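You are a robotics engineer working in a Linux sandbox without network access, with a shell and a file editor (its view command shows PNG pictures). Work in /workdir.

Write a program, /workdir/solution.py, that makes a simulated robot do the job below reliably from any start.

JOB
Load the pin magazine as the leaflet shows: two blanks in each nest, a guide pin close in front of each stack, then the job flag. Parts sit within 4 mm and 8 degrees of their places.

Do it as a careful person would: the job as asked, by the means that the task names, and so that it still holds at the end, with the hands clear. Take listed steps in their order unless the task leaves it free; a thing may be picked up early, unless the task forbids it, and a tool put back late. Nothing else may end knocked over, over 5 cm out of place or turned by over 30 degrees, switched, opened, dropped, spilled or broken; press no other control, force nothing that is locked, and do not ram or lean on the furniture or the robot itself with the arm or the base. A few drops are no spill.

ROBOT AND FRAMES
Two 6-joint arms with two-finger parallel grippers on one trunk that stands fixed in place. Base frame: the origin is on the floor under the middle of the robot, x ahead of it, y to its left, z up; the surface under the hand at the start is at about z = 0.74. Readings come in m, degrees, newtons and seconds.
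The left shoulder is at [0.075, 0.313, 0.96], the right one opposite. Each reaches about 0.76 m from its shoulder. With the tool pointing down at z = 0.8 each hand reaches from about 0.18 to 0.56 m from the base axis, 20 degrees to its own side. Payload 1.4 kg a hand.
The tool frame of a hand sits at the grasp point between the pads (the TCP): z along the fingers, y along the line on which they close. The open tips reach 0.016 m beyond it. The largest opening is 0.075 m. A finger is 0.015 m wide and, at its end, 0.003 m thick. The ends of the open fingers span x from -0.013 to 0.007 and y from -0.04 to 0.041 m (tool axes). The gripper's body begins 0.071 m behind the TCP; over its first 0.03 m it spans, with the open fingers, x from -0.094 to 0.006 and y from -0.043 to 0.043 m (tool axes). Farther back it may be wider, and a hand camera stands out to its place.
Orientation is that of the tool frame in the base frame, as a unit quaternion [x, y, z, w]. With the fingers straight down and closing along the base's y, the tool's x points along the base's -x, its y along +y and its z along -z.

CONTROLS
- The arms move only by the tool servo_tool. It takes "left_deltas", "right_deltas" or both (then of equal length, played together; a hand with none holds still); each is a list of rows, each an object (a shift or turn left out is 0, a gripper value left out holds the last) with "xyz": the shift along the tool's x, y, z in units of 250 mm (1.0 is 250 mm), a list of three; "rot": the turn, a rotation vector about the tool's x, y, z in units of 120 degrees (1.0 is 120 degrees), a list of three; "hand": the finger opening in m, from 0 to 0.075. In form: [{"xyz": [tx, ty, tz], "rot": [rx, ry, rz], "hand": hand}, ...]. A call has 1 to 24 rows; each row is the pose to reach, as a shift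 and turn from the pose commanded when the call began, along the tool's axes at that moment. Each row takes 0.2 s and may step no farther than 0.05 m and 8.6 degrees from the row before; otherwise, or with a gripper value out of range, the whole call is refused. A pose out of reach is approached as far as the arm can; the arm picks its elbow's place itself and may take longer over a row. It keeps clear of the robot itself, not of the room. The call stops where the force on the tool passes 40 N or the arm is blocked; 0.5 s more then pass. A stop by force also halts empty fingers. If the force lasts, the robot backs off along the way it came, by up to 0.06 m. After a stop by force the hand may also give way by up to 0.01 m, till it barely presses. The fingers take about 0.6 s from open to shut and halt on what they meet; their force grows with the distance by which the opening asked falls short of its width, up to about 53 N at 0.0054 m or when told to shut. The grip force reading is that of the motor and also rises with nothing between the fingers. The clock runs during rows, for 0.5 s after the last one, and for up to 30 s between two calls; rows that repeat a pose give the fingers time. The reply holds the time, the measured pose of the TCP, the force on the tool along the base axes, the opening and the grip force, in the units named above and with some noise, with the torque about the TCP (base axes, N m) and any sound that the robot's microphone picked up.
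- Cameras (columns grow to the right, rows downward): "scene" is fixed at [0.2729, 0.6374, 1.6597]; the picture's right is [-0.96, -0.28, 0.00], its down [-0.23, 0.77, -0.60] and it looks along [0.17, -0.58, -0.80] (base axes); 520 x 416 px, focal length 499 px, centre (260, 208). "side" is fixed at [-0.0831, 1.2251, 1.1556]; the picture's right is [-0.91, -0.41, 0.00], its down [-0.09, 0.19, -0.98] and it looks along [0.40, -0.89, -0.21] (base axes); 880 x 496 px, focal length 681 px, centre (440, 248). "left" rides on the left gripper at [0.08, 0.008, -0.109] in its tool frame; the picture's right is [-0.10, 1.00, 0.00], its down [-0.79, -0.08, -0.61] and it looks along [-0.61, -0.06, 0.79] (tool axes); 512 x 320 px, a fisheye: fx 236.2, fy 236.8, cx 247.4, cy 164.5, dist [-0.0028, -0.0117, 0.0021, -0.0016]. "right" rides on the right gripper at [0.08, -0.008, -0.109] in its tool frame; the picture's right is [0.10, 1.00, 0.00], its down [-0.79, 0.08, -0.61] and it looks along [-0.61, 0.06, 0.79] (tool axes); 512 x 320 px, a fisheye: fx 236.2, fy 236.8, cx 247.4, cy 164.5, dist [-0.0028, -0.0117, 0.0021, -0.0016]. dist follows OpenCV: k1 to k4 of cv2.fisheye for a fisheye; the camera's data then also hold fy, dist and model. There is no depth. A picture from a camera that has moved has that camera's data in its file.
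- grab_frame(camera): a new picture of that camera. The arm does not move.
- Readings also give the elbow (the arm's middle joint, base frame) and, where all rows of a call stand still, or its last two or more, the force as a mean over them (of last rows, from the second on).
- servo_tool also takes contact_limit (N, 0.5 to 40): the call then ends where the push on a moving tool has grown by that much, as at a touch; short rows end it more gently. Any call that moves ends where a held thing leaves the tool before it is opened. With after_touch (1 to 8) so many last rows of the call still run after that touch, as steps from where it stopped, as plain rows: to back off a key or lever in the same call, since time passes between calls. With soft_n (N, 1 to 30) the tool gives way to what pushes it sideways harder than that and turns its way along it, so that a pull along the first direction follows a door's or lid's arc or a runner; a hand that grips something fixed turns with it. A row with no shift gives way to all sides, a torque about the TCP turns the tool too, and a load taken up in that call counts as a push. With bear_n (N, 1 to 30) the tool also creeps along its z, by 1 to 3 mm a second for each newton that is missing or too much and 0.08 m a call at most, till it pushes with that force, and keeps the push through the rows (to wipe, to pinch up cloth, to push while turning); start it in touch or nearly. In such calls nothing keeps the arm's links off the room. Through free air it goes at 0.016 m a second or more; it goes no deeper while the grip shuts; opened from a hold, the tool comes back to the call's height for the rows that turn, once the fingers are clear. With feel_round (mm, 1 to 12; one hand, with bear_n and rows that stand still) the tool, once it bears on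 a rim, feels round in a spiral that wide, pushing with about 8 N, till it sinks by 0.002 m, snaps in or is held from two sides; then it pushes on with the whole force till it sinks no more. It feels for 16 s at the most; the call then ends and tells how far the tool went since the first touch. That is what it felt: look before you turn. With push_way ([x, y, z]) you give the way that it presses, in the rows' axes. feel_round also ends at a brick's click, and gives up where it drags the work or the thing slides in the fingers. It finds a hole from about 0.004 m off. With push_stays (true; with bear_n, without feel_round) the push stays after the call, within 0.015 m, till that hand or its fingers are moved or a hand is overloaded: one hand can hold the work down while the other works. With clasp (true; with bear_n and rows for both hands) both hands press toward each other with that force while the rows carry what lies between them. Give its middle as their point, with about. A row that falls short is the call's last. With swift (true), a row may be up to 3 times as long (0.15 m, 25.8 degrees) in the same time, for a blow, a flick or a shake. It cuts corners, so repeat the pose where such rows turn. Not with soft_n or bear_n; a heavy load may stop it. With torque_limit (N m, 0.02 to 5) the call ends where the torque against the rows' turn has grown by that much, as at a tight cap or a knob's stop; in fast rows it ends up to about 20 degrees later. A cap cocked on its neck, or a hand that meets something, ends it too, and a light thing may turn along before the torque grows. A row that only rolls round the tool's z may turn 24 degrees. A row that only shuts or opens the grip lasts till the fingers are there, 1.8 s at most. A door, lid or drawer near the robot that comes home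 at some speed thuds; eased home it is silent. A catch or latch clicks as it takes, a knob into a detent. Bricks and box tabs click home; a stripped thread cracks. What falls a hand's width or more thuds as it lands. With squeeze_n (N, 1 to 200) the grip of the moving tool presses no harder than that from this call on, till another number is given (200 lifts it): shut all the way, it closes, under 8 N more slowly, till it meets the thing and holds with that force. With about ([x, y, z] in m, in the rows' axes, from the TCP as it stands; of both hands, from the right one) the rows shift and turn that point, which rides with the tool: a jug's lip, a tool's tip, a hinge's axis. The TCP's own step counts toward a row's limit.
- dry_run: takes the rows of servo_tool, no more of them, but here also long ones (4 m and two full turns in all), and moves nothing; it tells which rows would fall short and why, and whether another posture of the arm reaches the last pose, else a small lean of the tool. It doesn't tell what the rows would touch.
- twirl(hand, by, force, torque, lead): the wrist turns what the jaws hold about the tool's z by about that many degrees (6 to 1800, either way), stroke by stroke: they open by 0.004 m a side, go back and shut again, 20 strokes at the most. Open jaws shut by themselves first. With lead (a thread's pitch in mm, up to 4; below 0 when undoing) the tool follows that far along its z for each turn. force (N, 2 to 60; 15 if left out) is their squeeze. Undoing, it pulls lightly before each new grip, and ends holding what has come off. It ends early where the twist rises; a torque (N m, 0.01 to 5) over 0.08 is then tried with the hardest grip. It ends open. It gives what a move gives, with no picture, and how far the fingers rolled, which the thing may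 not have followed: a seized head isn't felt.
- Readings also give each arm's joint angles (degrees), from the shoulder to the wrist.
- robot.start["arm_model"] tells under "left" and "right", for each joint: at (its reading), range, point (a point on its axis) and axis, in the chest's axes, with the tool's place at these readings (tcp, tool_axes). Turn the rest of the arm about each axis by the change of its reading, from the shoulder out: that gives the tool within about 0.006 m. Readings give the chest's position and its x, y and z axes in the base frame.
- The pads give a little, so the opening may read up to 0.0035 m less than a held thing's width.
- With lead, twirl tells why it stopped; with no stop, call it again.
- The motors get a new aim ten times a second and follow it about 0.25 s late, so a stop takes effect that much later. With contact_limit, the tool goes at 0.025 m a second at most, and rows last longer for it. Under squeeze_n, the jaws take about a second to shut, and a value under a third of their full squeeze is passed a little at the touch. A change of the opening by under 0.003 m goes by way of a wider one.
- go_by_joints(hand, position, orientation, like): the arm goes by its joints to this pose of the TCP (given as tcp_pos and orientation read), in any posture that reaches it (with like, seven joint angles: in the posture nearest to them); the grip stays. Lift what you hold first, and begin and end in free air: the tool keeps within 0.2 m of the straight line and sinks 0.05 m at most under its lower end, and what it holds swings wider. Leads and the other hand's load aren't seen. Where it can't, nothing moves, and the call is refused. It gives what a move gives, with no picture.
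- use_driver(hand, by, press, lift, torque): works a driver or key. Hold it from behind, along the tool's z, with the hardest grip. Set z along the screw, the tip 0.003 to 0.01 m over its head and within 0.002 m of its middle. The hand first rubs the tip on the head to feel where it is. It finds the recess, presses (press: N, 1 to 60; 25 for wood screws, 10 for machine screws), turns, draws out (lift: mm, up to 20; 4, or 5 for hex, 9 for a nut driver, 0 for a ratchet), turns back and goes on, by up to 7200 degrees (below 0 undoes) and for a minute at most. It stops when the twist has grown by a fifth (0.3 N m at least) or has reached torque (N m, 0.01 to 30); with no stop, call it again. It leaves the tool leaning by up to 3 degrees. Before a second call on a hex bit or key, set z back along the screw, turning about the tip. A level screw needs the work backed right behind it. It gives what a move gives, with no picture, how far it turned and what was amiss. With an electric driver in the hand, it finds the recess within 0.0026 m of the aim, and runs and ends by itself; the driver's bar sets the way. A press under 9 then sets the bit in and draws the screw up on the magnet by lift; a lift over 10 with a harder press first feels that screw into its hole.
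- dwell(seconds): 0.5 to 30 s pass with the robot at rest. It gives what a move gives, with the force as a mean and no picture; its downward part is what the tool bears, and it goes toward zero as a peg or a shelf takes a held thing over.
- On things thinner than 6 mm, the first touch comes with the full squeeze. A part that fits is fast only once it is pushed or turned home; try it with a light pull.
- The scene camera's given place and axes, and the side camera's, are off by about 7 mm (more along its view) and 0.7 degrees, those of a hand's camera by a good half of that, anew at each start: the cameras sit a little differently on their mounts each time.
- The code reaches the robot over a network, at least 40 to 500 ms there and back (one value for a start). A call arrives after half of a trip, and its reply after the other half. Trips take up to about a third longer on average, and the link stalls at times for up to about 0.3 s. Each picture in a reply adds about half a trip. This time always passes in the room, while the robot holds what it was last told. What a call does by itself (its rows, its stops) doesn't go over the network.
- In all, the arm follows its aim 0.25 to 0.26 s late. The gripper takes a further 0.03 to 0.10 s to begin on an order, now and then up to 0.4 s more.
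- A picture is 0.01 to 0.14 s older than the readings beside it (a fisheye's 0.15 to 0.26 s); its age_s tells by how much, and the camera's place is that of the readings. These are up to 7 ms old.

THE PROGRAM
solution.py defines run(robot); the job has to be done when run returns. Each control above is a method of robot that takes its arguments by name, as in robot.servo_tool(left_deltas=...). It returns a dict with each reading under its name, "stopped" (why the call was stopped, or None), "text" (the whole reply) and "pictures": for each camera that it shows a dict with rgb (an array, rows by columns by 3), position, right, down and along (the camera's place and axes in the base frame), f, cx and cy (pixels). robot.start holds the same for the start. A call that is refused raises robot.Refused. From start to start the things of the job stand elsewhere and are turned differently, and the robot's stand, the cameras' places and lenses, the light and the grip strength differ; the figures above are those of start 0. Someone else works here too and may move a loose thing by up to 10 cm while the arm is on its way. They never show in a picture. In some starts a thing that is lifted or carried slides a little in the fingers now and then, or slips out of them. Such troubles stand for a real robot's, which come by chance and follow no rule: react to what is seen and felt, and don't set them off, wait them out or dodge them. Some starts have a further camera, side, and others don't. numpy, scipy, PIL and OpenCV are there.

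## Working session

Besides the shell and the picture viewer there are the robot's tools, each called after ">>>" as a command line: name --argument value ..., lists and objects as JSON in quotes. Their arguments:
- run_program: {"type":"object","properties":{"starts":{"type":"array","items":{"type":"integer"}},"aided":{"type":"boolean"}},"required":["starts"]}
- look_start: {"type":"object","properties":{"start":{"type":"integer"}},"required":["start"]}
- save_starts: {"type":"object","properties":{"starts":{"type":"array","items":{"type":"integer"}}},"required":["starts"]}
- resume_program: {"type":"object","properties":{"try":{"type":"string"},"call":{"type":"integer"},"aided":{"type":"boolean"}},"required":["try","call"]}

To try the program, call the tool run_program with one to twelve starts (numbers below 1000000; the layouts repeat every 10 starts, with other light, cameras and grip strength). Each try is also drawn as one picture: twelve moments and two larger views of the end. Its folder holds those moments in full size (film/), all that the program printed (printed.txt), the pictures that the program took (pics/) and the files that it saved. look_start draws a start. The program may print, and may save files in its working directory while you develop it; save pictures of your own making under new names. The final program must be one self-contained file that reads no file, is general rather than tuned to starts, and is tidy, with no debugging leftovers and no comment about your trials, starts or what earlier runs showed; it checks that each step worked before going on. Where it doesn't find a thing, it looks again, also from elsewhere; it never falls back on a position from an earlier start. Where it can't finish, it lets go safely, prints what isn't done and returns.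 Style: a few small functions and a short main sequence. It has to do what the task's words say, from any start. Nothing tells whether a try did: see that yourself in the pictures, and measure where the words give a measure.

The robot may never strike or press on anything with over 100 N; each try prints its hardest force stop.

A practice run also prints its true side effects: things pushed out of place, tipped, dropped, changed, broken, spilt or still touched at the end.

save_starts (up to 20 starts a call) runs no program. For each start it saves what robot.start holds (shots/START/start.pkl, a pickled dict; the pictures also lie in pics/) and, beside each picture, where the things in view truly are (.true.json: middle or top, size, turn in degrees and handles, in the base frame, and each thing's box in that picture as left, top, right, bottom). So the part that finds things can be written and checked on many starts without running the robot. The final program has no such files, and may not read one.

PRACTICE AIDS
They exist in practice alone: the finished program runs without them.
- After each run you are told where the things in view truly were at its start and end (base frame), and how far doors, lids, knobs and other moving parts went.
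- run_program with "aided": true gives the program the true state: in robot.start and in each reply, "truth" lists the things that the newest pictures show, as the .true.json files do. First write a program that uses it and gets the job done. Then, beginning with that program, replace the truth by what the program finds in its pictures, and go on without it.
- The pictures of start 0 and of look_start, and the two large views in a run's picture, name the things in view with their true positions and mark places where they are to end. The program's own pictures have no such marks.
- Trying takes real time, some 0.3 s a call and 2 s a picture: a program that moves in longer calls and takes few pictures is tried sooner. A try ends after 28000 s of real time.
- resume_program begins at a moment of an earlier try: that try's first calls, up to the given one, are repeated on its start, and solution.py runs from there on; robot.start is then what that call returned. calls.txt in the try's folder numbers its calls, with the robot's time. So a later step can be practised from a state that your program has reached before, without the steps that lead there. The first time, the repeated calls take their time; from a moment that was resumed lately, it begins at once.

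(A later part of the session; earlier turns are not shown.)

```bash
cd /workdir && head -c 29000 src/2_vision.py
```

```text
# ---------------------------------------------------------------- estimation

class Belief:
    """Mean and covariance of everything that is uncertain, in slots of six numbers."""

    def __init__(self):
        self.mean, self.cov = np.zeros(0), np.zeros((0, 0))
        self.random = np.random.default_rng(0)
        self.jitter = self.add(np.zeros(6))

    def add(self, sigma):
        slot = np.arange(6) + len(self.mean)
        self.mean, self.cov = np.pad(self.mean, (0, 6)), np.pad(self.cov, (0, 6))
        self.widen(slot, sigma)
        return slot

    def widen(self, slot, sigma):
        self.cov[slot, slot] += np.square(sigma)

    def forget(self, slot, sigma, keep=0.0):
        self.mean[slot] *= keep
        self.cov[slot] *= keep
        self.cov[:, slot] *= keep
        self.widen(slot, sigma * np.sqrt(1 - keep ** 2))

    def error(self, slot):
        return pose_of(*self.mean[slot])

    def slope(self, pose_now, slots):
        """How the pose that pose_now() gives moves, in its own axes, with each number."""
        back, poses, slots = inv(pose_now()), [], slots[self.cov[slots, slots] > 0]
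        for i in slots:
            self.mean[i] += 1e-5
            poses.append(pose_now())
            self.mean[i] -= 1e-5
        slope = np.zeros((6, len(self.mean)))
        slope[:, slots] = twist_of(back @ np.array(poses)).T / 1e-5
        return slope


class Body:
    """A thing that rides on a parent: another thing, an arm or nothing. Its error is in the parent's axes;
    in a hand it turns about the pads, and z runs along the thing."""

    def __init__(self, belief, shape, parent=None, home=np.eye(4), sigma=np.zeros(6)):
        self.belief, self.shape, self.slot = belief, shape, belief.add(sigma)
        self.parent, self.home, self.misses, self.patches = parent, home, 0, []

    def put(self, parent, home, sigma):
        self.parent, self.home, self.misses = parent, home, 0
        self.belief.forget(self.slot, sigma)

    def lose(self):
        """Count it as missing, but remember where it last was."""
        if isinstance(self.parent, Arm):
            self.parent.load = 0
        self.put(None, self.pose, 0)
        self.patches = []

    @property
    def was_seen(self):
        return self.pose[2, 3] > 0

    @property
    def local(self):
        if isinstance(self.parent, Arm):
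            pivot = frame(PAD, np.arctan2(self.home[0, 2], self.home[2, 2]) * Y)
            return pivot @ self.belief.error(self.slot) @ inv(pivot) @ self.home
        local = self.belief.error(self.slot) @ self.home
        local[:3, 3] = place_of(self.home) + self.belief.mean[self.slot[:3]]
        return local

    @property
    def pose(self):
        return self.parent.pose @ self.local if self.parent else self.local

    @property
    def slots(self):
        return np.r_[self.slot, self.parent.slots] if self.parent else self.slot


def camera_pose(picture):
    axes = np.column_stack([picture["right"], picture["down"], picture["along"]])
    return frame(picture["position"], turn_of(axes))


class View:
    """A picture with the camera (a Body) that took it."""

    def __init__(self, picture, camera, opening=None):
        self.camera, self.opening = camera, opening
        self.focal = np.array([picture["f"], picture.get("fy", picture["f"])])
        self.centre = np.array([picture["cx"], picture["cy"]])
        self.fisheye = np.r_[picture["dist"][::-1], 1] if picture.get("model") == "fisheye" else None
        self.image = cv2.GaussianBlur(np.float32(picture["rgb"]), (0, 0), 0.7)
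        self.blurs = {}
        rows, columns = np.indices(self.image.shape[:2])
        blind = np.pad(np.zeros_like(rows[4:-4, 4:-4], bool), 4, constant_values=True)
        if self.fisheye is not None:
            blind |= np.hypot(columns - self.centre[0], rows - self.centre[1]) > 1.04 * self.focal[0]
        self.in_frame = np.float32(~blind)
        self.beside_hand = self.in_frame if opening is None else self.in_frame * ~self.hand_mask()

    def hand_mask(self):
        mask = np.zeros(self.image.shape[:2], np.uint8)
        for points in (finger_points(self.opening, 1), finger_points(self.opening, -1), palm_points(self.opening)):
            for piece in (points[points[:, 2] > -0.021], points[points[:, 2] < -0.019]):
                if len(piece):
                    pixels = self.project(apply(inv(self.camera.local), piece))
                    cv2.fillConvexPoly(mask, cv2.convexHull(np.int32(pixels)), 1)
        return cv2.dilate(mask, np.ones((7, 7))) > 0

    def project(self, points):
        """Pixels of points that are given in the camera's axes."""
        if self.fisheye is None:
            return points[..., :2] / np.maximum(points[..., 2:], MM) * self.focal + self.centre
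        angle = np.minimum(np.arctan2(norm(points[..., :2], axis=-1, keepdims=True), points[..., 2:]), 1.6)
        return unit(points[..., :2]) * angle * np.polyval(self.fisheye, angle ** 2) * self.focal + self.centre

    def pixels(self, points):
        return self.project(apply(inv(self.camera.pose), points))

    def shows_plainly(self, places):
        """Whether places on the ground are seen steeply enough, and by a hand from near enough."""
        rays = place_of(self.camera.pose) - places
        return (unit(rays)[..., 2] > 0.22) & (norm(rays, axis=-1) < (np.inf if self.opening is None else 0.45))

    @cached_property
    def colours(self):
        return colour_maps(self)

    def blurred(self, sigma):
        if sigma not in self.blurs:
            self.blurs[sigma] = cv2.GaussianBlur(self.image, (0, 0), sigma)
        return self.blurs[sigma]


def sample(image, pixels, how=cv2.INTER_LINEAR):
    grid = np.float32(pixels.reshape(-1, *pixels.shape[-2:]))
    found = cv2.remap(image, grid, None, how, borderMode=cv2.BORDER_REPLICATE)
    return found.reshape(pixels.shape[:-1] + image.shape[2:])


def contrast(outside, inside, polarity):
    change = outside - inside
    light, hue = change.mean(-1), 1.5 * (change[..., 0] - change[..., 2])
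    return np.where(polarity == 0, np.hypot(light, hue), polarity * light)


def edge_geometry(view, pose, outline):
    """Pixels and outward normals of an outline, and how far each moves outward with the pose."""
    points = outline[:, :3]
    pixels = view.project(apply(pose, points))
    flow = np.stack([view.project(apply(pose, points + 1e-5 * axis)) - pixels for axis in np.eye(3)], -1) / 1e-5
    tangent, outward = (np.einsum("nij,nj->ni", flow, outline[:, i:i + 3]) for i in (3, 6))
    normals = unit(tangent[:, ::-1] * [-1, 1])
    normals *= np.where((normals * outward).sum(1) < 0, -1, 1)[:, None]
    along = np.einsum("ni,nij->nj", normals, flow)
    return pixels, normals, np.column_stack([along, np.cross(points, along)])


def nearest_edges(view, pixels, normals, polarity, reach):
    """Distance to the likeliest edge along each normal, and its strength from 0 to 1."""
    steps = np.arange(-reach - 1, reach + 1.1, 0.5)
    colours = sample(view.image, pixels[:, None] + normals[:, None] * steps[:, None], cv2.INTER_CUBIC)
    slope = contrast(colours[:, 2:], colours[:, :-2], polarity[:, None]) / (colours.mean((1, 2))[:, None] + 20)
    before, here, after, steps = slope[:, :-2], slope[:, 1:-1], slope[:, 2:], steps[2:-2]
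    peaks = np.where((here >= before) & (here > after) & (here > 0.02), here, 0)
    best = np.arange(len(pixels)), (np.sqrt(peaks) * np.exp(-(steps / reach) ** 2)).argmax(1)
    between = 0.25 * (before - after)[best] / np.minimum((before - 2 * here + after)[best], -1e-6)
    strength = np.clip((peaks[best] - 0.02) / 0.04, 0, 1)
    return np.where(strength > 0, steps[best[1]] + between, 0), strength


def rough_match(view, pose, outline, cov, random):
    """The small move of the pose, drawn from cov, that best lays the outline on the picture."""
    outline = outline[::1 + len(outline) // 120]
    _, normals, slope = edge_geometry(view, pose, outline)
    doubt = np.sqrt(np.einsum("ni,ij,nj->n", slope, cov, slope).mean())
    root, middle, scatter = np.linalg.cholesky(cov), np.zeros(6), 2.5 * np.eye(6)
    for turn, gap in enumerate(np.geomspace(np.clip(doubt / 2, 1.5, 6), 1.5, 9 if doubt > 4 else 4)):
        draws = random.multivariate_normal(middle, scatter, 300 if turn or doubt < 4 else 2500)
        moves = draws @ root.T
        pixels = view.project(apply(pose @ frame(moves[:, :3], moves[:, 3:]), outline[:, :3]))
        outside, inside = (sample(view.blurred(round(gap) / 2), pixels + way * gap * normals) for way in (1, -1))
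        edge = np.tanh(5 * contrast(outside, inside, outline[:, 9]) / ((outside + inside).mean(-1) + 40))
        score = (edge * sample(view.in_frame, pixels)).sum(1) - 0.3 * (draws ** 2).sum(1)
        best = draws[np.argsort(-score)[:25]]
        middle, scatter = best.mean(0), 1.3 * np.cov(best.T) + 1e-3 * np.eye(6)
    return root @ middle


def pin_rise(view, pin):
    """How much higher than believed the smooth shank of a held pin ends above the fingertips; 0 if unseen."""
    solid, eye = PIN.solids[0], place_of(inv(pin.pose) @ view.camera.pose)
    heights = apply(inv(pin.local), TIP_CORNERS)[:, 2].min() + np.arange(2, 42, 0.5) * MM
    across = solid.half[0] * heading(bearing(eye) + np.linspace(-0.6, 0.6, 7))
    pixels = view.pixels(apply(pin.pose, across + np.outer(heights, UP)[:, None]))
    shades = np.log(sample(view.image, pixels).mean(-1) + 20)
    change = abs(shades[2:] - shades[:-2]).mean(1)
    DBG.cands.append(change)  #D
    ends = np.flatnonzero((change[:-1] > 0.075) & (change[:-1] > change[1:]))
    return heights[ends[0] + 1] - solid.height + solid.chamfer[1] if len(ends) else 0.0


def match(view, body, outline_now, least, off=np.inf):
    """The share of an outline that fits the picture; from the least share on, it corrects the belief."""
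    belief = body.belief

    def seen_pose():
        return inv(view.camera.pose) @ body.pose @ belief.error(belief.jitter)

    outline = outline_now()
    if len(outline) < 10:
        return 0.0
    belief.forget(belief.jitter, spread(norm(place_of(seen_pose())) + 0.05, 0.05))
    prior, slots = belief.mean.copy(), np.r_[view.camera.slots, body.slots, belief.jitter]
    slope = belief.slope(seen_pose, slots)
    cov = slope @ belief.cov @ slope.T
    ray = unit(place_of(inv(seen_pose())))
    across = np.pad(np.eye(3) - np.outer(ray, ray), (0, 3))
    move = rough_match(view, seen_pose(), outline, inv(inv(cov) + across / off ** 2), belief.random)
    belief.mean += belief.cov @ slope.T @ np.linalg.solve(cov, move)
    for reach in (5, 4, 3, 2.5, 2, 2):
        if reach in (5, 3):
            outline, slope = outline_now(), belief.slope(seen_pose, slots)
            cross = belief.cov @ slope.T
            cov = np.pad(slope @ cross, (0, 1)) + np.diag([0] * 6 + [0.2 ** 2])  # the last: blur's bias
        if len(outline) < 10:
            belief.mean = prior
            return 0.0
        pixels, normals, rows = edge_geometry(view, seen_pose(), outline)
        gaps, strength = nearest_edges(view, pixels, normals, outline[:, 9], reach)
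        wanted, misses = gaps + rows @ slope @ (belief.mean - prior), gaps
        rows = np.column_stack([rows, np.ones(len(rows))])
        for _ in range(3):
            weighted = rows.T * strength / (1 + (misses / (0.35 * reach)) ** 2) ** 2
            gain = np.linalg.solve(np.eye(7) + weighted @ rows @ cov, weighted)
            misses = wanted - rows @ cov @ gain @ wanted
        belief.mean = prior + cross @ (gain @ wanted)[:6]
    share = np.mean((strength > 0.25) & (abs(misses) < 1))
    surprise = np.sqrt((gain @ wanted) @ cov @ (gain @ wanted))
    DBG.match(view, body, pixels, normals, gaps, strength, misses, share, surprise, least)  #D
    share *= surprise < 8
    if share < least:
        belief.mean = prior
        return share
    belief.cov -= cross @ (gain @ rows)[:6, :6] @ cross.T
    belief.cov = (belief.cov + belief.cov.T) / 2
    return share


# ---------------------------------------------------------------- finding things on the table

CELL = 3 * MM
PLAN = np.stack(np.meshgrid(np.arange(0.2, 0.95, CELL), np.arange(-0.75, 0.75, CELL), TABLE, indexing="ij"),
                -1)[:, :, 0]
IN_REACH = np.hypot(PLAN[..., 0] - 0.06, abs(PLAN[..., 1]) - 0.3) < 0.79


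def ramp(value, start, end):
    return np.clip((value - start) / (end - start), 0, 1)


def colour_maps(view):
    """How much each pixel looks like each material, judged against the table's colour."""
    pixels = view.pixels(PLAN[25:170:4, 80:-80:4])
    colours = sample(view.image, pixels)[sample(view.beside_hand, pixels) > 0.5]
    brown = colours[colours[:, 0] > 1.12 * colours[:, 2]]
    table = np.median(brown, 0) if len(brown) else view.image.mean((0, 1))
    red, green, blue = np.moveaxis(np.log((view.image + 8) / (table + 8)), 2, 0)
    cool = blue - red
    grey = ramp(cool, 0.08, 0.2) * ramp(cool, 0.8, 0.65)
    return {"metal": np.maximum(grey * ramp(red, -0.6, -0.35), ramp(blue, 0.35, 0.5) * ramp(red, 0, 0.1)),
            "black": np.maximum(grey * ramp(red, -0.1, -0.35), ramp(red, -0.7, -1) * ramp(cool, 0.8, 0.65)),
            "blue": ramp(cool, 0.6, 0.8),
            "yellow": ramp(2 * green - red - blue, 0.12, 0.32),
            "table": ramp(abs(cool), 0.2, 0.08) * ramp(red, -0.9, -0.6)}


def stencil(solid, yaw, margin):
    """The solid's footprint, grown by margin, on cells of the plan."""
    count = int((norm(solid.half) + 0.02) / CELL)
    steps = np.arange(-count, count + 1) * CELL
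    points = apply(frame(turn=-yaw * UP), lattice(steps, steps, [0.5]))
    inside = solid_distance(solid._replace(height=1.0), points) < margin
    return np.float32(inside.reshape(len(steps), -1))


def candidates(view, ground, wanted, solid, count):
    """Scores and poses on the ground, best first, where the solid's footprint has the wanted colour."""
    floors = [view.pixels(ground + z * UP) for z in (0.15 * solid.height, solid.height)]
    low, top = (sample(wanted, pixels) for pixels in floors)
    filled = 0.35 * low + 0.65 * top if solid.is_round else np.minimum(low, top)
    plain = (0.4 * view.colours["table"] + 0.6 * (1 - wanted)) * view.beside_hand
    free = np.maximum(*(sample(plain, pixels) for pixels in floors))
    yaws = [0] if solid.is_round else np.arange(0, 180, 3) * DEG
    scores = []
    for yaw in yaws:
        inside, ring = stencil(solid, yaw, 0), stencil(solid, yaw, 12 * MM) - stencil(solid, yaw, 3 * MM)
        scores.append(cv2.filter2D(filled, -1, inside / inside.sum()) * cv2.filter2D(free, -1, ring / ring.sum()))
    score = np.max(scores, 0) * view.shows_plainly(ground) * IN_REACH
    yaw, found = np.take(yaws, np.argmax(scores, 0)), []
    while len(found) < count and score.max() > 0.3:
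        best = np.unravel_index(score.argmax(), score.shape)
        found.append((score[best], frame(ground[best], yaw[best] * UP)))
        score[norm(PLAN - PLAN[best], axis=2) < max(2 * solid.half.min(), 0.035)] = 0
    return found


class Patch:
    """A patch in a picture that may be a fallen part, and the place on the ground that lies behind it."""

    def __init__(self, view, mask, unhidden, place):
        self.view, self.to_camera, self.eye, self.place = view, inv(view.camera.pose), place_of(view.camera.pose), place
        self.outside = cv2.distanceTransform(np.uint8(unhidden & ~mask), cv2.DIST_L2, 3)
        self.inside, self.size = np.argwhere(mask.T)[::1 + mask.sum() // 50], np.sqrt(mask.sum())

    def confirms(self, other):
        return norm(self.place - other.place) < 0.035 and norm(self.eye - other.eye) > 0.04

    def misfit(self, clouds):
        """How far each cloud of points strays beyond the patch and leaves it unfilled, as a share of its size."""
        pixels = self.view.project(apply(self.to_camera, clouds))
        unfilled = cdist(pixels.reshape(-1, 2), self.inside).reshape(*pixels.shape[:2], -1).min(1)
        return (sample(self.outside, pixels).mean(1) + unfilled.mean(1)) / self.size


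def resting(body):
    """Where on its parent a body is to be sought: a hole keeps it in place."""
    return body.home if in_hole(body) and body.shape is PIN else body.local


def whereabouts(body):
    """The poses on its parent to try for a body that does not show where it was; in a hand it slides down."""
    if isinstance(body.parent, Arm) and body.shape is not PIN:
        return shifted(body.local, np.outer((-10, -5, 0), body.parent.pose[2, :3]) * MM)
    return [resting(body)]


def looseness(thing, pose):
    """How far a body, or a part at a seat, may be from a pose on its parent."""
    if isinstance(thing.parent, Arm):
        return spread((1, 0.4, 1), (0.5, 1, 0.5)) if thing.shape is PIN else spread((1.5, 0.4, 2.5), (0.5, 4, 0.5))
    if in_hole(thing):
        return spread((0.4, 0.4, 0), (1.2, 1.2, 4 * (thing.shape is FLAG)))
    if is_lying(pose):
        return spread((4, 4, 0), (0, 0, 5)) if is_blank(thing.shape) else spread((2, 2, 1), 2)
    return spread((4, 4, 0), (0, 0, 2 * (not thing.shape.solids[-1].is_round)))


class Scene:
    """The things on the table, and what the cameras tell about them."""

    def __init__(self, robot):
        self.robot, self.belief = robot, Belief()
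        self.cameras = {name: Body(self.belief, None, None, camera_pose(picture), spread(7, 0.6))
                        for name, picture in sorted(robot.start["pictures"].items()) if name in ("scene", "side")}
        self.table, self.magazine, self.rack = (Body(self.belief, shape) for shape in (None, MAGAZINE, RACK))
        self.things = [self.magazine, self.rack] + [Body(self.belief, shape) for shape in 4 * [LARGE, SMALL]]
        for shape, place in zip(4 * [PIN] + [FLAG], RACK_HOLES):
            self.things.append(Body(self.belief, shape, self.rack, frame(place), spread((0.4, 0.4, 0), 0.5)))
        self.seats = seats_of(self.magazine)
        self.arms = [Arm(self, side) for side in ("left", "right")]

    @property
    def missing(self):
        return [body for body in self.things if not body.parent]

    @property
    def bodies(self):
        missing = self.missing
        return [body for body in self.things if body.parent and body.parent not in missing]

    def fixed_view(self, name):
        return View(self.robot.grab_frame(camera=name)["pictures"][name], self.cameras[name])

    def outline(self, view, body):
        """The edges of a body that the view should show, and their share of all its edges."""
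        pose, eye = body.pose, place_of(view.camera.pose)
        own_eye = apply(inv(pose), eye[None])[0]
        step = np.clip(3 * norm(own_eye) / view.focal[0], 1.5 * MM, 5 * MM)
        pieces = [(solid, rod_outline(solid, own_eye, step, int(is_blank(body.shape) and is_lying(pose)))
                   if solid.is_round else box_outline(solid, own_eye, 1.5 * step, int(body.shape is MAGAZINE)))
                  for solid in body.shape.solids]
        if len(body.shape.holes):
            pieces.append((body.shape.solids[0], holes_outline(body.shape.holes, step)))
        rows = np.vstack([piece for _, piece in pieces])
        owners = np.concatenate([np.full(len(piece), id(solid)) for solid, piece in pieces])
        points = apply(pose, rows[:, :3])
        pixels = view.pixels(points)
        seen = sample(view.beside_hand, pixels) > 0.5
        if view.opening is not None:
            in_tool = apply(inv(view.camera.parent.pose), points)
            between = (abs(in_tool[:, 1]) < view.opening / 2 + 3 * MM) & (norm(in_tool, axis=1) < 0.045)
            seen |= between & (sample(view.in_frame, pixels) > 0.5)
        for other in self.bodies:
            local = apply(inv(other.pose), np.vstack([eye, points]))
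            for solid in other.shape.solids:
                seen &= ~solid_hides(solid, local[0], local[1:]) | ((owners == id(solid)) & (other is body))
        return rows[seen], seen.mean()

    def sight(self, view, body, least=0.6, off=np.inf):
        """Find a body near where it is believed to be; gives the share of its outline that fits."""
        return match(view, body, lambda: self.outline(view, body)[0], least, off)

    def adopt(self, view, body, guesses, least):
        """Move a body to the best fitting of some (parent, pose) guesses, if any fits."""
        belief, shares = self.belief, []
        for parent, pose in guesses:
            before = belief.mean.copy(), belief.cov.copy(), body.parent, body.home, body.misses
            doubt = 1 + min(body.misses, 1) if body.parent else 2 if parent is self.table else 1
            body.parent = parent
            body.put(parent, pose, doubt * looseness(body, pose))
            edges, in_view = self.outline(view, body)
            shows = in_view > 0.4 and len(edges) >= 18
            shares.append(self.sight(view, body, least, np.inf if before[2] else 3.5 * MM) if shows else 0)
            if shares[-1] == max(shares):
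                best = belief.mean, belief.cov, body.parent, body.home, body.misses
            belief.mean, belief.cov, body.parent, body.home, body.misses = before
        if max(shares, default=0) >= least:
            belief.mean, belief.cov, body.parent, body.home, body.misses = best
        return max(shares, default=0) >= least

    def track(self, view, body, loose, plain=0.5):
        """Sight a body, also a little aside if it is loose; None if too little of it would show.
        It counts as a miss if a plain share of it should show and does not."""
        if body.shape is PIN and body.parent is view.camera.parent and abs(rise := pin_rise(view, body)) > 1.5 * MM:
            DBG.line.append(f"RISE{rise * 1e3:.1f}")  #D
            body.home = body.home @ frame(rise * UP)
            self.belief.widen(body.slot, spread(UP, 0))
        edges, in_view = self.outline(view, body)
        if len(edges) < 14:
            return None
        if body.shape is PIN and is_lying(body.pose):  # its flanks then mirror the ground
            return bool(sample(view.colours["metal"], view.pixels(apply(body.pose, shape_points(PIN)))).mean() > 0.15)
        share = self.sight(view, body, 0.8 if loose else 0.6)
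        found = share >= 0.6
        if loose and share < 0.8:
            found = (self.adopt(view, body, product([body.parent], whereabouts(body)), max(share + 0.15, 0.7))
                     or found and self.sight(view, body) >= 0.6)
        body.misses = 0 if found else body.misses + (in_view > plain and share < 0.45)
        return bool(found)

    def ground(self, points):
        """The places on the table, the magazine's plate or the rack that lie under some points."""
        ground = level(points) + TABLE * UP
        for body in (self.magazine, self.rack):
            plate = body.shape.solids[0]
            on_plate = (abs(apply(inv(body.pose), ground)[..., :2]) < plate.half).all(-1)
            ground[on_plate & bool(body.parent), 2] += plate.foot[2] + plate.height
        return ground

    def unhidden(self, view):
        """The pixels that belong neither to the hand nor to a known part, pin or label."""
        mask = np.uint8(view.beside_hand)
        for body in self.bodies:
            for solid in body.shape.solids[body in (self.magazine, self.rack):] + LABELS * (body is self.magazine):
                pixels = view.pixels(apply(body.pose, solid_points(solid)))
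                cv2.fillConvexPoly(mask, cv2.convexHull(np.int32(pixels.round())), 0)
        return mask > 0

    def spots(self, view, shape, count):
        wanted = view.colours[shape.material] * self.unhidden(view)
        return candidates(view, self.ground(PLAN), wanted, shape.solids[0], count)

    def patches(self, view, part):
        """Patches of a lost part's colour and about its size, not far from where it last was."""
        unhidden, ground, shape = self.unhidden(view), self.ground(PLAN), part.shape
        mask = np.uint8(view.colours[shape.material] * unhidden > 0.5)
        mask = cv2.morphologyEx(mask, cv2.MORPH_OPEN, cv2.getStructuringElement(cv2.MORPH_ELLIPSE, (5, 5)))
        labels = np.uint16(cv2.connectedComponents(mask)[1])
        over = sample(labels, view.pixels(ground + shape.solids[0].half[0] * UP), cv2.INTER_NEAREST)
        near = (norm(PLAN - place_of(part.pose), axis=2) < 0.35) & view.shows_plainly(ground)
        return [Patch(view, labels == label, unhidden, ground[over == label].mean(0))
                for label in np.unique(over[near]) if 45 < (over == label).sum() < 600]

    def toppled(self, shape, patches, yaw):
        """Evolve from a yaw the pose in which a fallen part best fills some patches and rests on both halves."""
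        points = apply(laid_down(shape), shape_points(shape, 24 // len(shape.solids))[::3])
        poses = np.array([frame(patches[-1].place, yaw * UP)] * 30)
        for scale in np.geomspace(1, 0.02, 16):
            moves = self.belief.random.normal(0, scale * spread((10, 10, 0), (45, 15, 25)), (15, len(poses), 6))
            poses = (poses @ frame(moves[..., :3], moves[..., 3:])).reshape(-1, 4, 4)
            clouds = apply(poses, points)
            gaps = [half.min(1) for half in np.split((clouds - self.ground(clouds))[..., 2], 2, 1)]
            poses = shifted(poses, -np.outer(np.minimum(*gaps), UP))
            misfit = np.mean([patch.misfit(apply(poses, points)) for patch in patches], 0) + 3 * np.ptp(gaps, 0)
            poses = poses[np.argsort(misfit)[:12]]
        DBG.line.append(f"<{len(patches)}:{misfit.min():.3f}>")  #D
        return misfit.min(), poses[0] @ laid_down(shape)

    def find_magazine(self, view):
        """Its nests look alike, so it is also tried a nest farther either way."""
        ways = [frame(along * (NESTS[1] - NESTS[0]) * MM * X, half * np.pi * UP)
                for along, half in product((-1, 0, 1), (0, 1))]
        spots = self.spots(view, MAGAZINE, 2)
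        self.adopt(view, self.magazine, [(self.table, pose @ way) for (_, pose), way in product(spots, ways)], 0.72)

    def find_rack(self, view):
        """Its ends are told apart by the flag, or else by the way it stood before."""
        yellow = cv2.GaussianBlur(view.colours["yellow"], (0, 0), 2)
        head = RACK_HOLES[-1] + lattice((-10, 0, 10), [0], (42, 52, 67)) * MM

        def likelihood(pose):
            return sample(yellow, view.pixels(apply(pose, head))).mean() + 0.02 * pose[:2, 0] @ self.rack.home[:2, 0]

        guesses = [(self.table, max(pose, pose @ frame(turn=np.pi * UP), key=likelihood))
                   for _, pose in self.spots(view, RACK, 2)]
        self.adopt(view, self.rack, guesses, 0.72)

    def find_blanks(self, view):
        """A blank stands, unless it was lost nearby."""
        spots = [(score, shape, pose) for shape in (LARGE, SMALL) if any(body.shape is shape for body in self.missing)
                 for score, pose in self.spots(view, shape, 14)]
        for _, shape, pose in sorted(spots, key=lambda spot: -spot[0]):
            wanted = {body: norm(place_of(body.pose - pose)) for body in self.missing if body.shape is shape}
            if wanted and self.is_free(Seat("", shape, self.table, pose)):
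                yaws = range(0, 180, 20) if view.opening is not None and min(wanted.values()) < 0.3 else []
                poses = [pose @ frame(turn=yaw * DEG * UP) @ laid_down(shape) for yaw in yaws] + [pose]
                self.adopt(view, min(wanted, key=wanted.get), product([self.table], poses), 0.75)

    def find_lost(self, view, part):
        """A lost part may sit in a seat or stand right below where it last was; a pin or flag may have toppled."""
        below = self.ground(place_of(part.pose)[None])[0]
        seats = [(seat.parent, seat.pose) for seat in self.seats + self.hole_seats(part.shape)
                 if norm(level(place_of(seat.parent.pose @ seat.pose) - below)) < 0.03
                 and seat.shape is part.shape and self.is_free(seat)]
        if norm(below - place_of(view.camera.pose)) < 0.4 and not self.adopt(view, part, seats, 0.75):
            self.adopt(view, part, [(self.table, frame(below))], 0.8)
        earlier = list(part.patches)
        for patch in [] if part.parent or is_blank(part.shape) else self.patches(view, part):
            part.patches.append(patch)
            same = [other for other in earlier if other.confirms(patch)][-2:]
            fits = [self.toppled(part.shape, same + [patch], yaw * DEG) for yaw in range(0, 360, 60) if same]
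            misfit, pose = min(fits, key=lambda fit: fit[0], default=(1, None))
            if misfit < 0.135:
                part.put(self.table, pose, spread((2, 2, 1), 2))
                return

    def survey(self, view):
        """Look in a view for the things that are missing."""
        before = self.missing  #D
        if not self.magazine.parent:
            self.find_magazine(view)
        if not self.rack.parent:
            self.find_rack(view)
        self.find_blanks(view)
        for part in self.missing:
            if part.shape.tip_heights and 
```

```bash
cd /workdir && tail -c +29001 src/2_vision.py; cat src/4_plan.py
```

```text
part.was_seen:
                self.find_lost(view, part)
        [DBG("FOUND", body.shape.name, DBG.true(self, body)) for body in before if body.parent]  #D

    def hole_seats(self, shape):
        """All ways for a pin or the flag to stand in a hole."""
        holes = [(self.rack, place) for place in RACK_HOLES]
        holes += [(self.magazine, level(hole) + HOLE_FLOOR * MM * UP) for hole in MAGAZINE.holes]
        quarters = range(0 if is_blank(shape) else 4 if shape is FLAG else 1)
        return [Seat("a free hole", shape, parent, frame(place, quarter * np.pi / 2 * UP))
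                for (parent, place), quarter in product(holes, quarters)]

    def is_free(self, seat, skip=(), room=-2 * MM):
        """Whether the seat is known, with some room round the middle of a part that would sit there."""
        solid = seat.shape.solids[0]
        middle = apply(seat.parent.pose @ seat.pose, (0.5 if is_blank(seat.shape) else 0.8) * solid.height * UP[None])
        skip = [*skip, self.rack] + [body for body in self.bodies if isinstance(body.parent, Arm)]
        least = min(solid.half[0], solid.height / 2) + room
        return seat.parent not in self.missing and self.distance(middle, skip)[0] > least

    def occupant(self, seat):
        """The part that stands at or near a seat, and how far it is off as a share of what is allowed."""
        for body in self.bodies if seat.parent.parent else []:
            off = inv(seat.parent.pose @ seat.pose) @ body.pose
            near = norm(place_of(off)) < 0.02 and not is_lying(off)
            if body.shape is seat.shape and near and not isinstance(body.parent, Arm):
                turn = abs(wrapped(2 * bearing(off[:3, 0]))) / 2 * (body.shape is FLAG)
                return body, max(norm(place_of(off) / (4, 3.3, 16)) / MM, turn / (8 * DEG))
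        return None, np.inf

    def distance(self, points, skip=(), enough=0.02):
        """From each point to the nearest thing or the robot's beam, up to a distance that is enough."""
        nearest = np.minimum(solid_distance(BEAM, points), enough)
        for body in self.bodies:
            if body not in skip:
                local = apply(inv(body.pose), points)
                for solid in body.shape.solids:
                    near = np.flatnonzero(abs(local[:, 0] - solid.foot[0]) < solid.half[0] + enough)
                    near = near[abs(local[near, 1] - solid.foot[1]) < solid.half[1] + enough]
                    nearest[near] = np.minimum(nearest[near], solid_distance(solid, local[near]))
        return nearest

    def clearance(self, poses, points, skip=()):
        """For each pose, the room between points that ride on it and the things or the table."""
        cloud = apply(poses, points)
        room = np.minimum(cloud[..., 2] - TABLE, 0.02)
        low = (cloud[..., 2] < TABLE + 0.125) | (cloud[..., 0] < 0.21)
        room[low] = np.minimum(room[low], self.distance(cloud[low], skip))
        return room.min(-1)


# ---------------------------------------------------------------- choosing grips

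# Start and end are the part's poses on its parent and on the seat's; grip is the tool's pose on the part.
Move = namedtuple("Move", "cost arm part grip start seat end slides", defaults=(False,))
# Start is the tool's pose from the part's place, sweep the changes of the joints, end the part's pose after it.
Nudge = namedtuple("Nudge", "cost arm part start sweep end")

PITCHES, LYING_PITCHES = (0, 12, 24, 35, 45, 52, 56, 59, 61, 63), (35, 45, 56, 59, 63, 75, 90, 105, 120, 135, 145)
SPINS = frame(turn=np.outer(np.arange(0, 360, 10) * DEG, UP))
PICK_GAP, RELEASE_GAP = 20 * MM, 9 * MM
BRUSH = 5 * MM  # round a lying part the open fingertips may brush the ground
OPEN_LANE = 0.45  # this far to the side, a nudged blank is clear of both the leaflet and the table's end
RELAY_COST = 4
RESERVE = np.array([0, 0, 9, 0, 0, 0]) * DEG  # a straighter elbow is too unsteady for gripping
EASY_MARGINS, LIMIT_COSTS = np.array([15, 15, 25, 15, 15, 15]) * DEG, np.array([1, 1, 3, 1, 1, 1])


def width_of(shape, grip):
    solid = shape.solids[-1]
    return 2 * (solid.half[0] if solid.is_round else solid.half @ abs(grip[:2, 1]).round())


def jaw_points(shape, grip, gap):
    """Points on the hand as it opens by the gap round a part."""
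    width = width_of(shape, grip)
    return np.vstack([hand_points(width + gap), finger_points(width, 1), finger_points(width, -1)])


def grips_of(shape, lying=False, pasts=(6,)):
    """Costs and poses of the tool on a part, with the fingertips some mm past its axis."""
    rolls = (0,) if shape is not FLAG else (-90, 90) if lying else (0, 90, 180, 270)
    flips = (0, 180) if lying and shape is FLAG else (0,)
    heights = shape.tip_heights + (55, 40) * (lying and shape is PIN)
    costs, grips = [], []
    for roll, flip, pitch, (shallow, height), past in product(
            rolls, flips, np.array(LYING_PITCHES if lying else PITCHES) * DEG, enumerate(heights), pasts):
        turn = hand_turn(0, pitch) @ frame(turn=flip * DEG * UP)
        corners = apply(turn, TIP_CORNERS)
        grip = shifted(turn, (past * MM - corners[:, 0].max(), 0, height * MM - corners[:, 2].min()))
        costs.append(0.7 * shallow + min(3 * (pitch - 32 * DEG) ** 2, 1) + (pasts[0] - past) / 3)
        grips.append(frame(turn=roll * DEG * UP) @ grip)
    return np.array(costs), np.array(grips)


def faces_foot(grips):
    """Whether grips let a part be stood up while the camera watches its foot."""
    return (grips[:, 2, 2] < -0.3) & (grips[:, 2, 0] < 0.3)


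def likenesses(shape, pose):
    """Costs and poses that all describe a part as the given pose does."""
    poses = pose[None] if shape is FLAG else pose @ SPINS
    if is_lying(pose) and shape is not FLAG:
        poses = np.vstack([poses, poses @ frame(shape.solids[0].height * UP, np.pi * X)])
    return 20 * poses[:, 2, 1] ** 2 * (shape is not FLAG), poses


def ends_of(seat):
    """Costs and poses in which a part may be let go at a seat."""
    costs, poses = likenesses(seat.shape, seat.pose)
    if seat.shape is FLAG:
        return np.array([0, 3.0 * RELAY_COST]), seat.pose @ SPINS[::len(SPINS) // 2]
    if in_hole(seat):
        return costs, shifted(poses, 6 * MM * UP)
    if not is_blank(seat.shape) or seat.parent.shape is not MAGAZINE:
        return costs, poses
    rim, ways = seat.shape.solids[0].half[0] * X, [(0, 0, 0), (2, 0, 7), (5, 7, 7), (7, 13, 0)]
    poses = [shifted(poses @ frame(-rim, -lean * DEG * Y) @ frame(rim), -short * MM * Y) for _, short, lean in ways]
    return np.repeat([way[0] for way in ways], len(costs)), np.vstack(poses)


def reach_cost(arm, tools, stretch=False):
    """How near each pose brings the arm to its joint limits; infinite if out of reach."""
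    costs = np.full(tools.shape[:-2], np.inf)
    near = norm(level(place_of(tools) - 0.16 * tools[..., :3, 2]) - arm.linkage.base, axis=-1) < 0.62
    near &= tools[..., 2, 2] < -0.2
    if near.any():
        angles = arm.solve(tools[near])
        miss = norm(pose_gap(tools[near], arm.poses_at(angles)) / spread(1, 1), axis=-1)
        margin = np.minimum(angles - arm.linkage.low - RESERVE, arm.linkage.high - angles)
        strain = ramp(margin, EASY_MARGINS, 0) ** 2 @ LIMIT_COSTS + 0.1 * angles[:, 5] ** 2
        costs[near] = np.where((miss < 1) & (stretch | (margin[:, 2] >= 0)), strain, np.inf)
    return costs


def room_cost(clearance):
    return np.where(clearance > MM, 6 * MM / np.clip(clearance, MM, 12 * MM) - 0.5, np.inf)


def best_holds(arm, shape, grips, parent, choices, gap, skip, shifts=np.zeros((1, 3))):
    """For each grip, the cost and the pose of the part that suits the arm best among the choices."""
    lying = is_lying(choices[1][0])
    tools = shifted((parent.pose @ choices[1] @ grips[:, None])[:, :, None], shifts + lying * BRUSH * UP)
    costs = np.where(lying | faces_foot(grips)[:, None], choices[0] + reach_cost(arm, tools).max(2), np.inf)
    for grip, row, row_tools in zip(grips, costs, tools):
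        points, best = jaw_points(shape, grip, gap), np.inf
        for batch in np.array_split(np.argsort(row), 1 + len(row) // 12):
            batch = batch[row[batch] < best]
            if len(batch):
                row[batch] += room_cost(arm.scene.clearance(row_tools[batch], points, skip).min(1))
                best = min(best, row[batch].min())
    return costs.min(1), choices[1][costs.argmin(1)]


def free_spots(scene, count):
    """Places on the table with room round them, within reach of both arms."""
    spots = lattice(np.arange(0.3, 0.58, 0.025), np.arange(-0.35, 0.36, 0.025), [TABLE])
    room = scene.distance(spots + 0.01 * UP, enough=0.11)
    reach = np.max([norm(level(spots) - arm.linkage.base, axis=1) for arm in scene.arms], 0)
    score, found = np.where(room > 0.055, 3 * room - reach, -np.inf), []
    while len(found) < count and score.max() > -np.inf:
        found.append(spots[score.argmax()])
        score[norm(spots - found[-1], axis=1) < 0.08] = -np.inf
    return found


def side_seats(scene, part):
    """Free places where a part can be set down to be gripped anew."""
    shape, spots = part.shape, free_spots(scene, 6)
    poses = [frame(spot) for spot in spots if is_blank(shape)]
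    if is_lying(part.pose):
        poses += [frame(spot, yaw * DEG * UP) @ laid_down(shape)
                  for spot, yaw in product(spots[:4], range(0, 360 if shape is FLAG else 180, 45))]
    return ([Seat("a free spot", shape, scene.table, pose) for pose in poses]
            + [seat for seat in scene.hole_seats(shape) if scene.is_free(seat, [part], 4 * MM)])


def stack_of(scene, part):
    """The part, with the blank that it stands on or that stands on it."""
    return [body for body in scene.bodies if body is part
            or body.shape is part.shape and norm(level(place_of(body.pose - part.pose))) < 3 * MM]


def slides(scene, part, seat):
    """Moves that shift a standing blank a short way; for that the very fingertips will do."""
    costs, grips = grips_of(part.shape, pasts=(6, 0))
    shift = level(place_of(seat.parent.pose @ seat.pose - part.pose))
    for arm in scene.arms:
        holds = best_holds(arm, part.shape, grips, part.parent, likenesses(part.shape, part.local), RELEASE_GAP,
                           stack_of(scene, part), np.outer([0, 1], shift))
        for cost, grip, start in zip(costs + holds[0], grips, holds[1]):
            end = inv(seat.parent.pose) @ shifted(part.parent.pose @ start, shift)
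            yield Move(cost, arm, part, grip, start, seat, end, True)


def nudges(scene, part):
    """Turns of the wrist that sweep a far blank nearer with the edge of one finger. The hand is rolled for
    that: with the camera underneath it could not be held flat enough."""
    place, radius = place_of(part.pose), part.shape.solids[0].half[0]
    arm = min(scene.arms, key=lambda arm: norm(place - arm.linkage.base))
    for pitch, roll, side, hook in product((60, 70, 78), (60, 85), (-1, 1), (-7, -3, 1, 5, 13)):
        axes = frame(turn=(bearing(place - arm.linkage.base) + side * hook * DEG) * UP)
        hand = hand_turn(0, pitch * DEG) @ frame(turn=side * roll * DEG * UP) @ frame(side * WIDEST / 2 * Y - TIP)
        tips = lattice(np.arange(7, 20, 2) * MM, [-side * (radius + 14 * MM)], [17 * MM])
        starts = axes @ shifted(hand, tips)
        costs = 4 * RELAY_COST - 0.3 * (hook + tips[:, 0] / MM) + reach_cost(arm, shifted(starts, place), True)
        start, sweep = starts[costs.argmin()], np.outer(np.arange(0, 25, 2) * -side * DEG, np.eye(6)[4])
        tools = arm.poses_at(arm.solve(shifted(start, place)) + sweep)
        passed = level(place_of(tools @ inv(start) @ axes @ frame((10 * MM, -side * 14 * MM, 0)))) + TABLE * UP
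        room = min(scene.clearance(tools, hand_points(WIDEST), [part]).min(),
                   scene.distance(passed[2:] + 0.01 * UP, [part], 0.05).min() - radius)
        astray = abs(abs(passed[-1, 1]) - OPEN_LANE) / 0.05
        yield Nudge(costs.min() + room_cost(room - 3 * MM) + astray, arm, part, start, sweep, frame(passed[-1]))


def carries(scene, parts, seat):
    """Rounds of moves for like parts: to the seat if there is one, to a side seat, and nearer to an arm."""
    shape, lying, held = parts[0].shape, is_lying(parts[0].pose), parts[0].parent in scene.arms
    costs, grips = grips_of(shape, lying, (3.5,) if lying and not is_blank(shape) else (6,))
    if held:
        costs, grips = np.r_[0, costs], np.vstack([inv(parts[0].local)[None], grips])
        picks = {(parts[0].parent, parts[0]): (np.r_[0, np.inf + costs[1:]], [None] * len(grips))}
    else:
        picks = {(arm, part): best_holds(arm, shape, grips, part.parent, likenesses(shape, resting(part)),
                                         PICK_GAP, [part]) for arm, part in product(scene.arms, parts)}

    def ends(goal, gap):
        skip = parts if len(parts) == 1 else []
        return {arm: best_holds(arm, shape, grips, goal.parent, ends_of(goal), gap, skip) for arm in scene.arms}

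    def moves(goal, goal_ends, extra):
        return [Move(cost, arm, part, grip, start, goal, end) for (arm, part), (pick, starts) in picks.items()
                for cost, grip, start, end in zip(costs + pick + goal_ends[arm][0] + extra, grips, starts,
                                                  goal_ends[arm][1])]

    final = ends(seat, RELEASE_GAP) if seat else dict.fromkeys(scene.arms, (0, None))
    yield moves(seat, final, 0) if seat else []
    found = []
    for side_seat in side_seats(scene, parts[0]):
        between = ends(side_seat, PICK_GAP)
        # From a lying seat it is enough that the part can be stood up.
        enough = np.where(is_lying(side_seat.pose) & faces_foot(grips), 3 * RELAY_COST, np.inf)
        onward = min((costs + between[arm][0] + np.minimum(final[arm][0], enough)).min() for arm in scene.arms)
        found += moves(side_seat, between, RELAY_COST + onward)
    yield [move for move in found if scene.is_free(move.seat, [move.part])]
    if is_blank(shape) and not lying:
        near = [part for (_, part), (pick, _) in picks.items() if pick.min() < 1]
        yield [move for part in parts if part not in near for move in nudges(scene, part)]


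def clearings(scene, parts):
    """Rounds of moves that take the nearest loose blank out of the hand's way."""
    gaps = {body: min(norm(place_of(body.pose - part.pose)) for part in parts) for body in scene.bodies
            if is_blank(body.shape) and body.parent is scene.table and body not in parts}
    for body in sorted(gaps, key=gaps.get):
        if gaps[body] < 0.2:
            yield from carries(scene, [body], None)


def cheapest(rounds, random, variety):
    """The best move from rounds of ever more roundabout ones; variety keeps a failed move from being repeated."""
    best = None
    for moves in rounds:
        moves = [move._replace(cost=move.cost + variety * random.random()) for move in moves if move.cost < np.inf]
        best = min(moves + [best] * bool(best), key=lambda move: move.cost, default=None)
        if best and best.cost < RELAY_COST + 1:
            break
    return best
```

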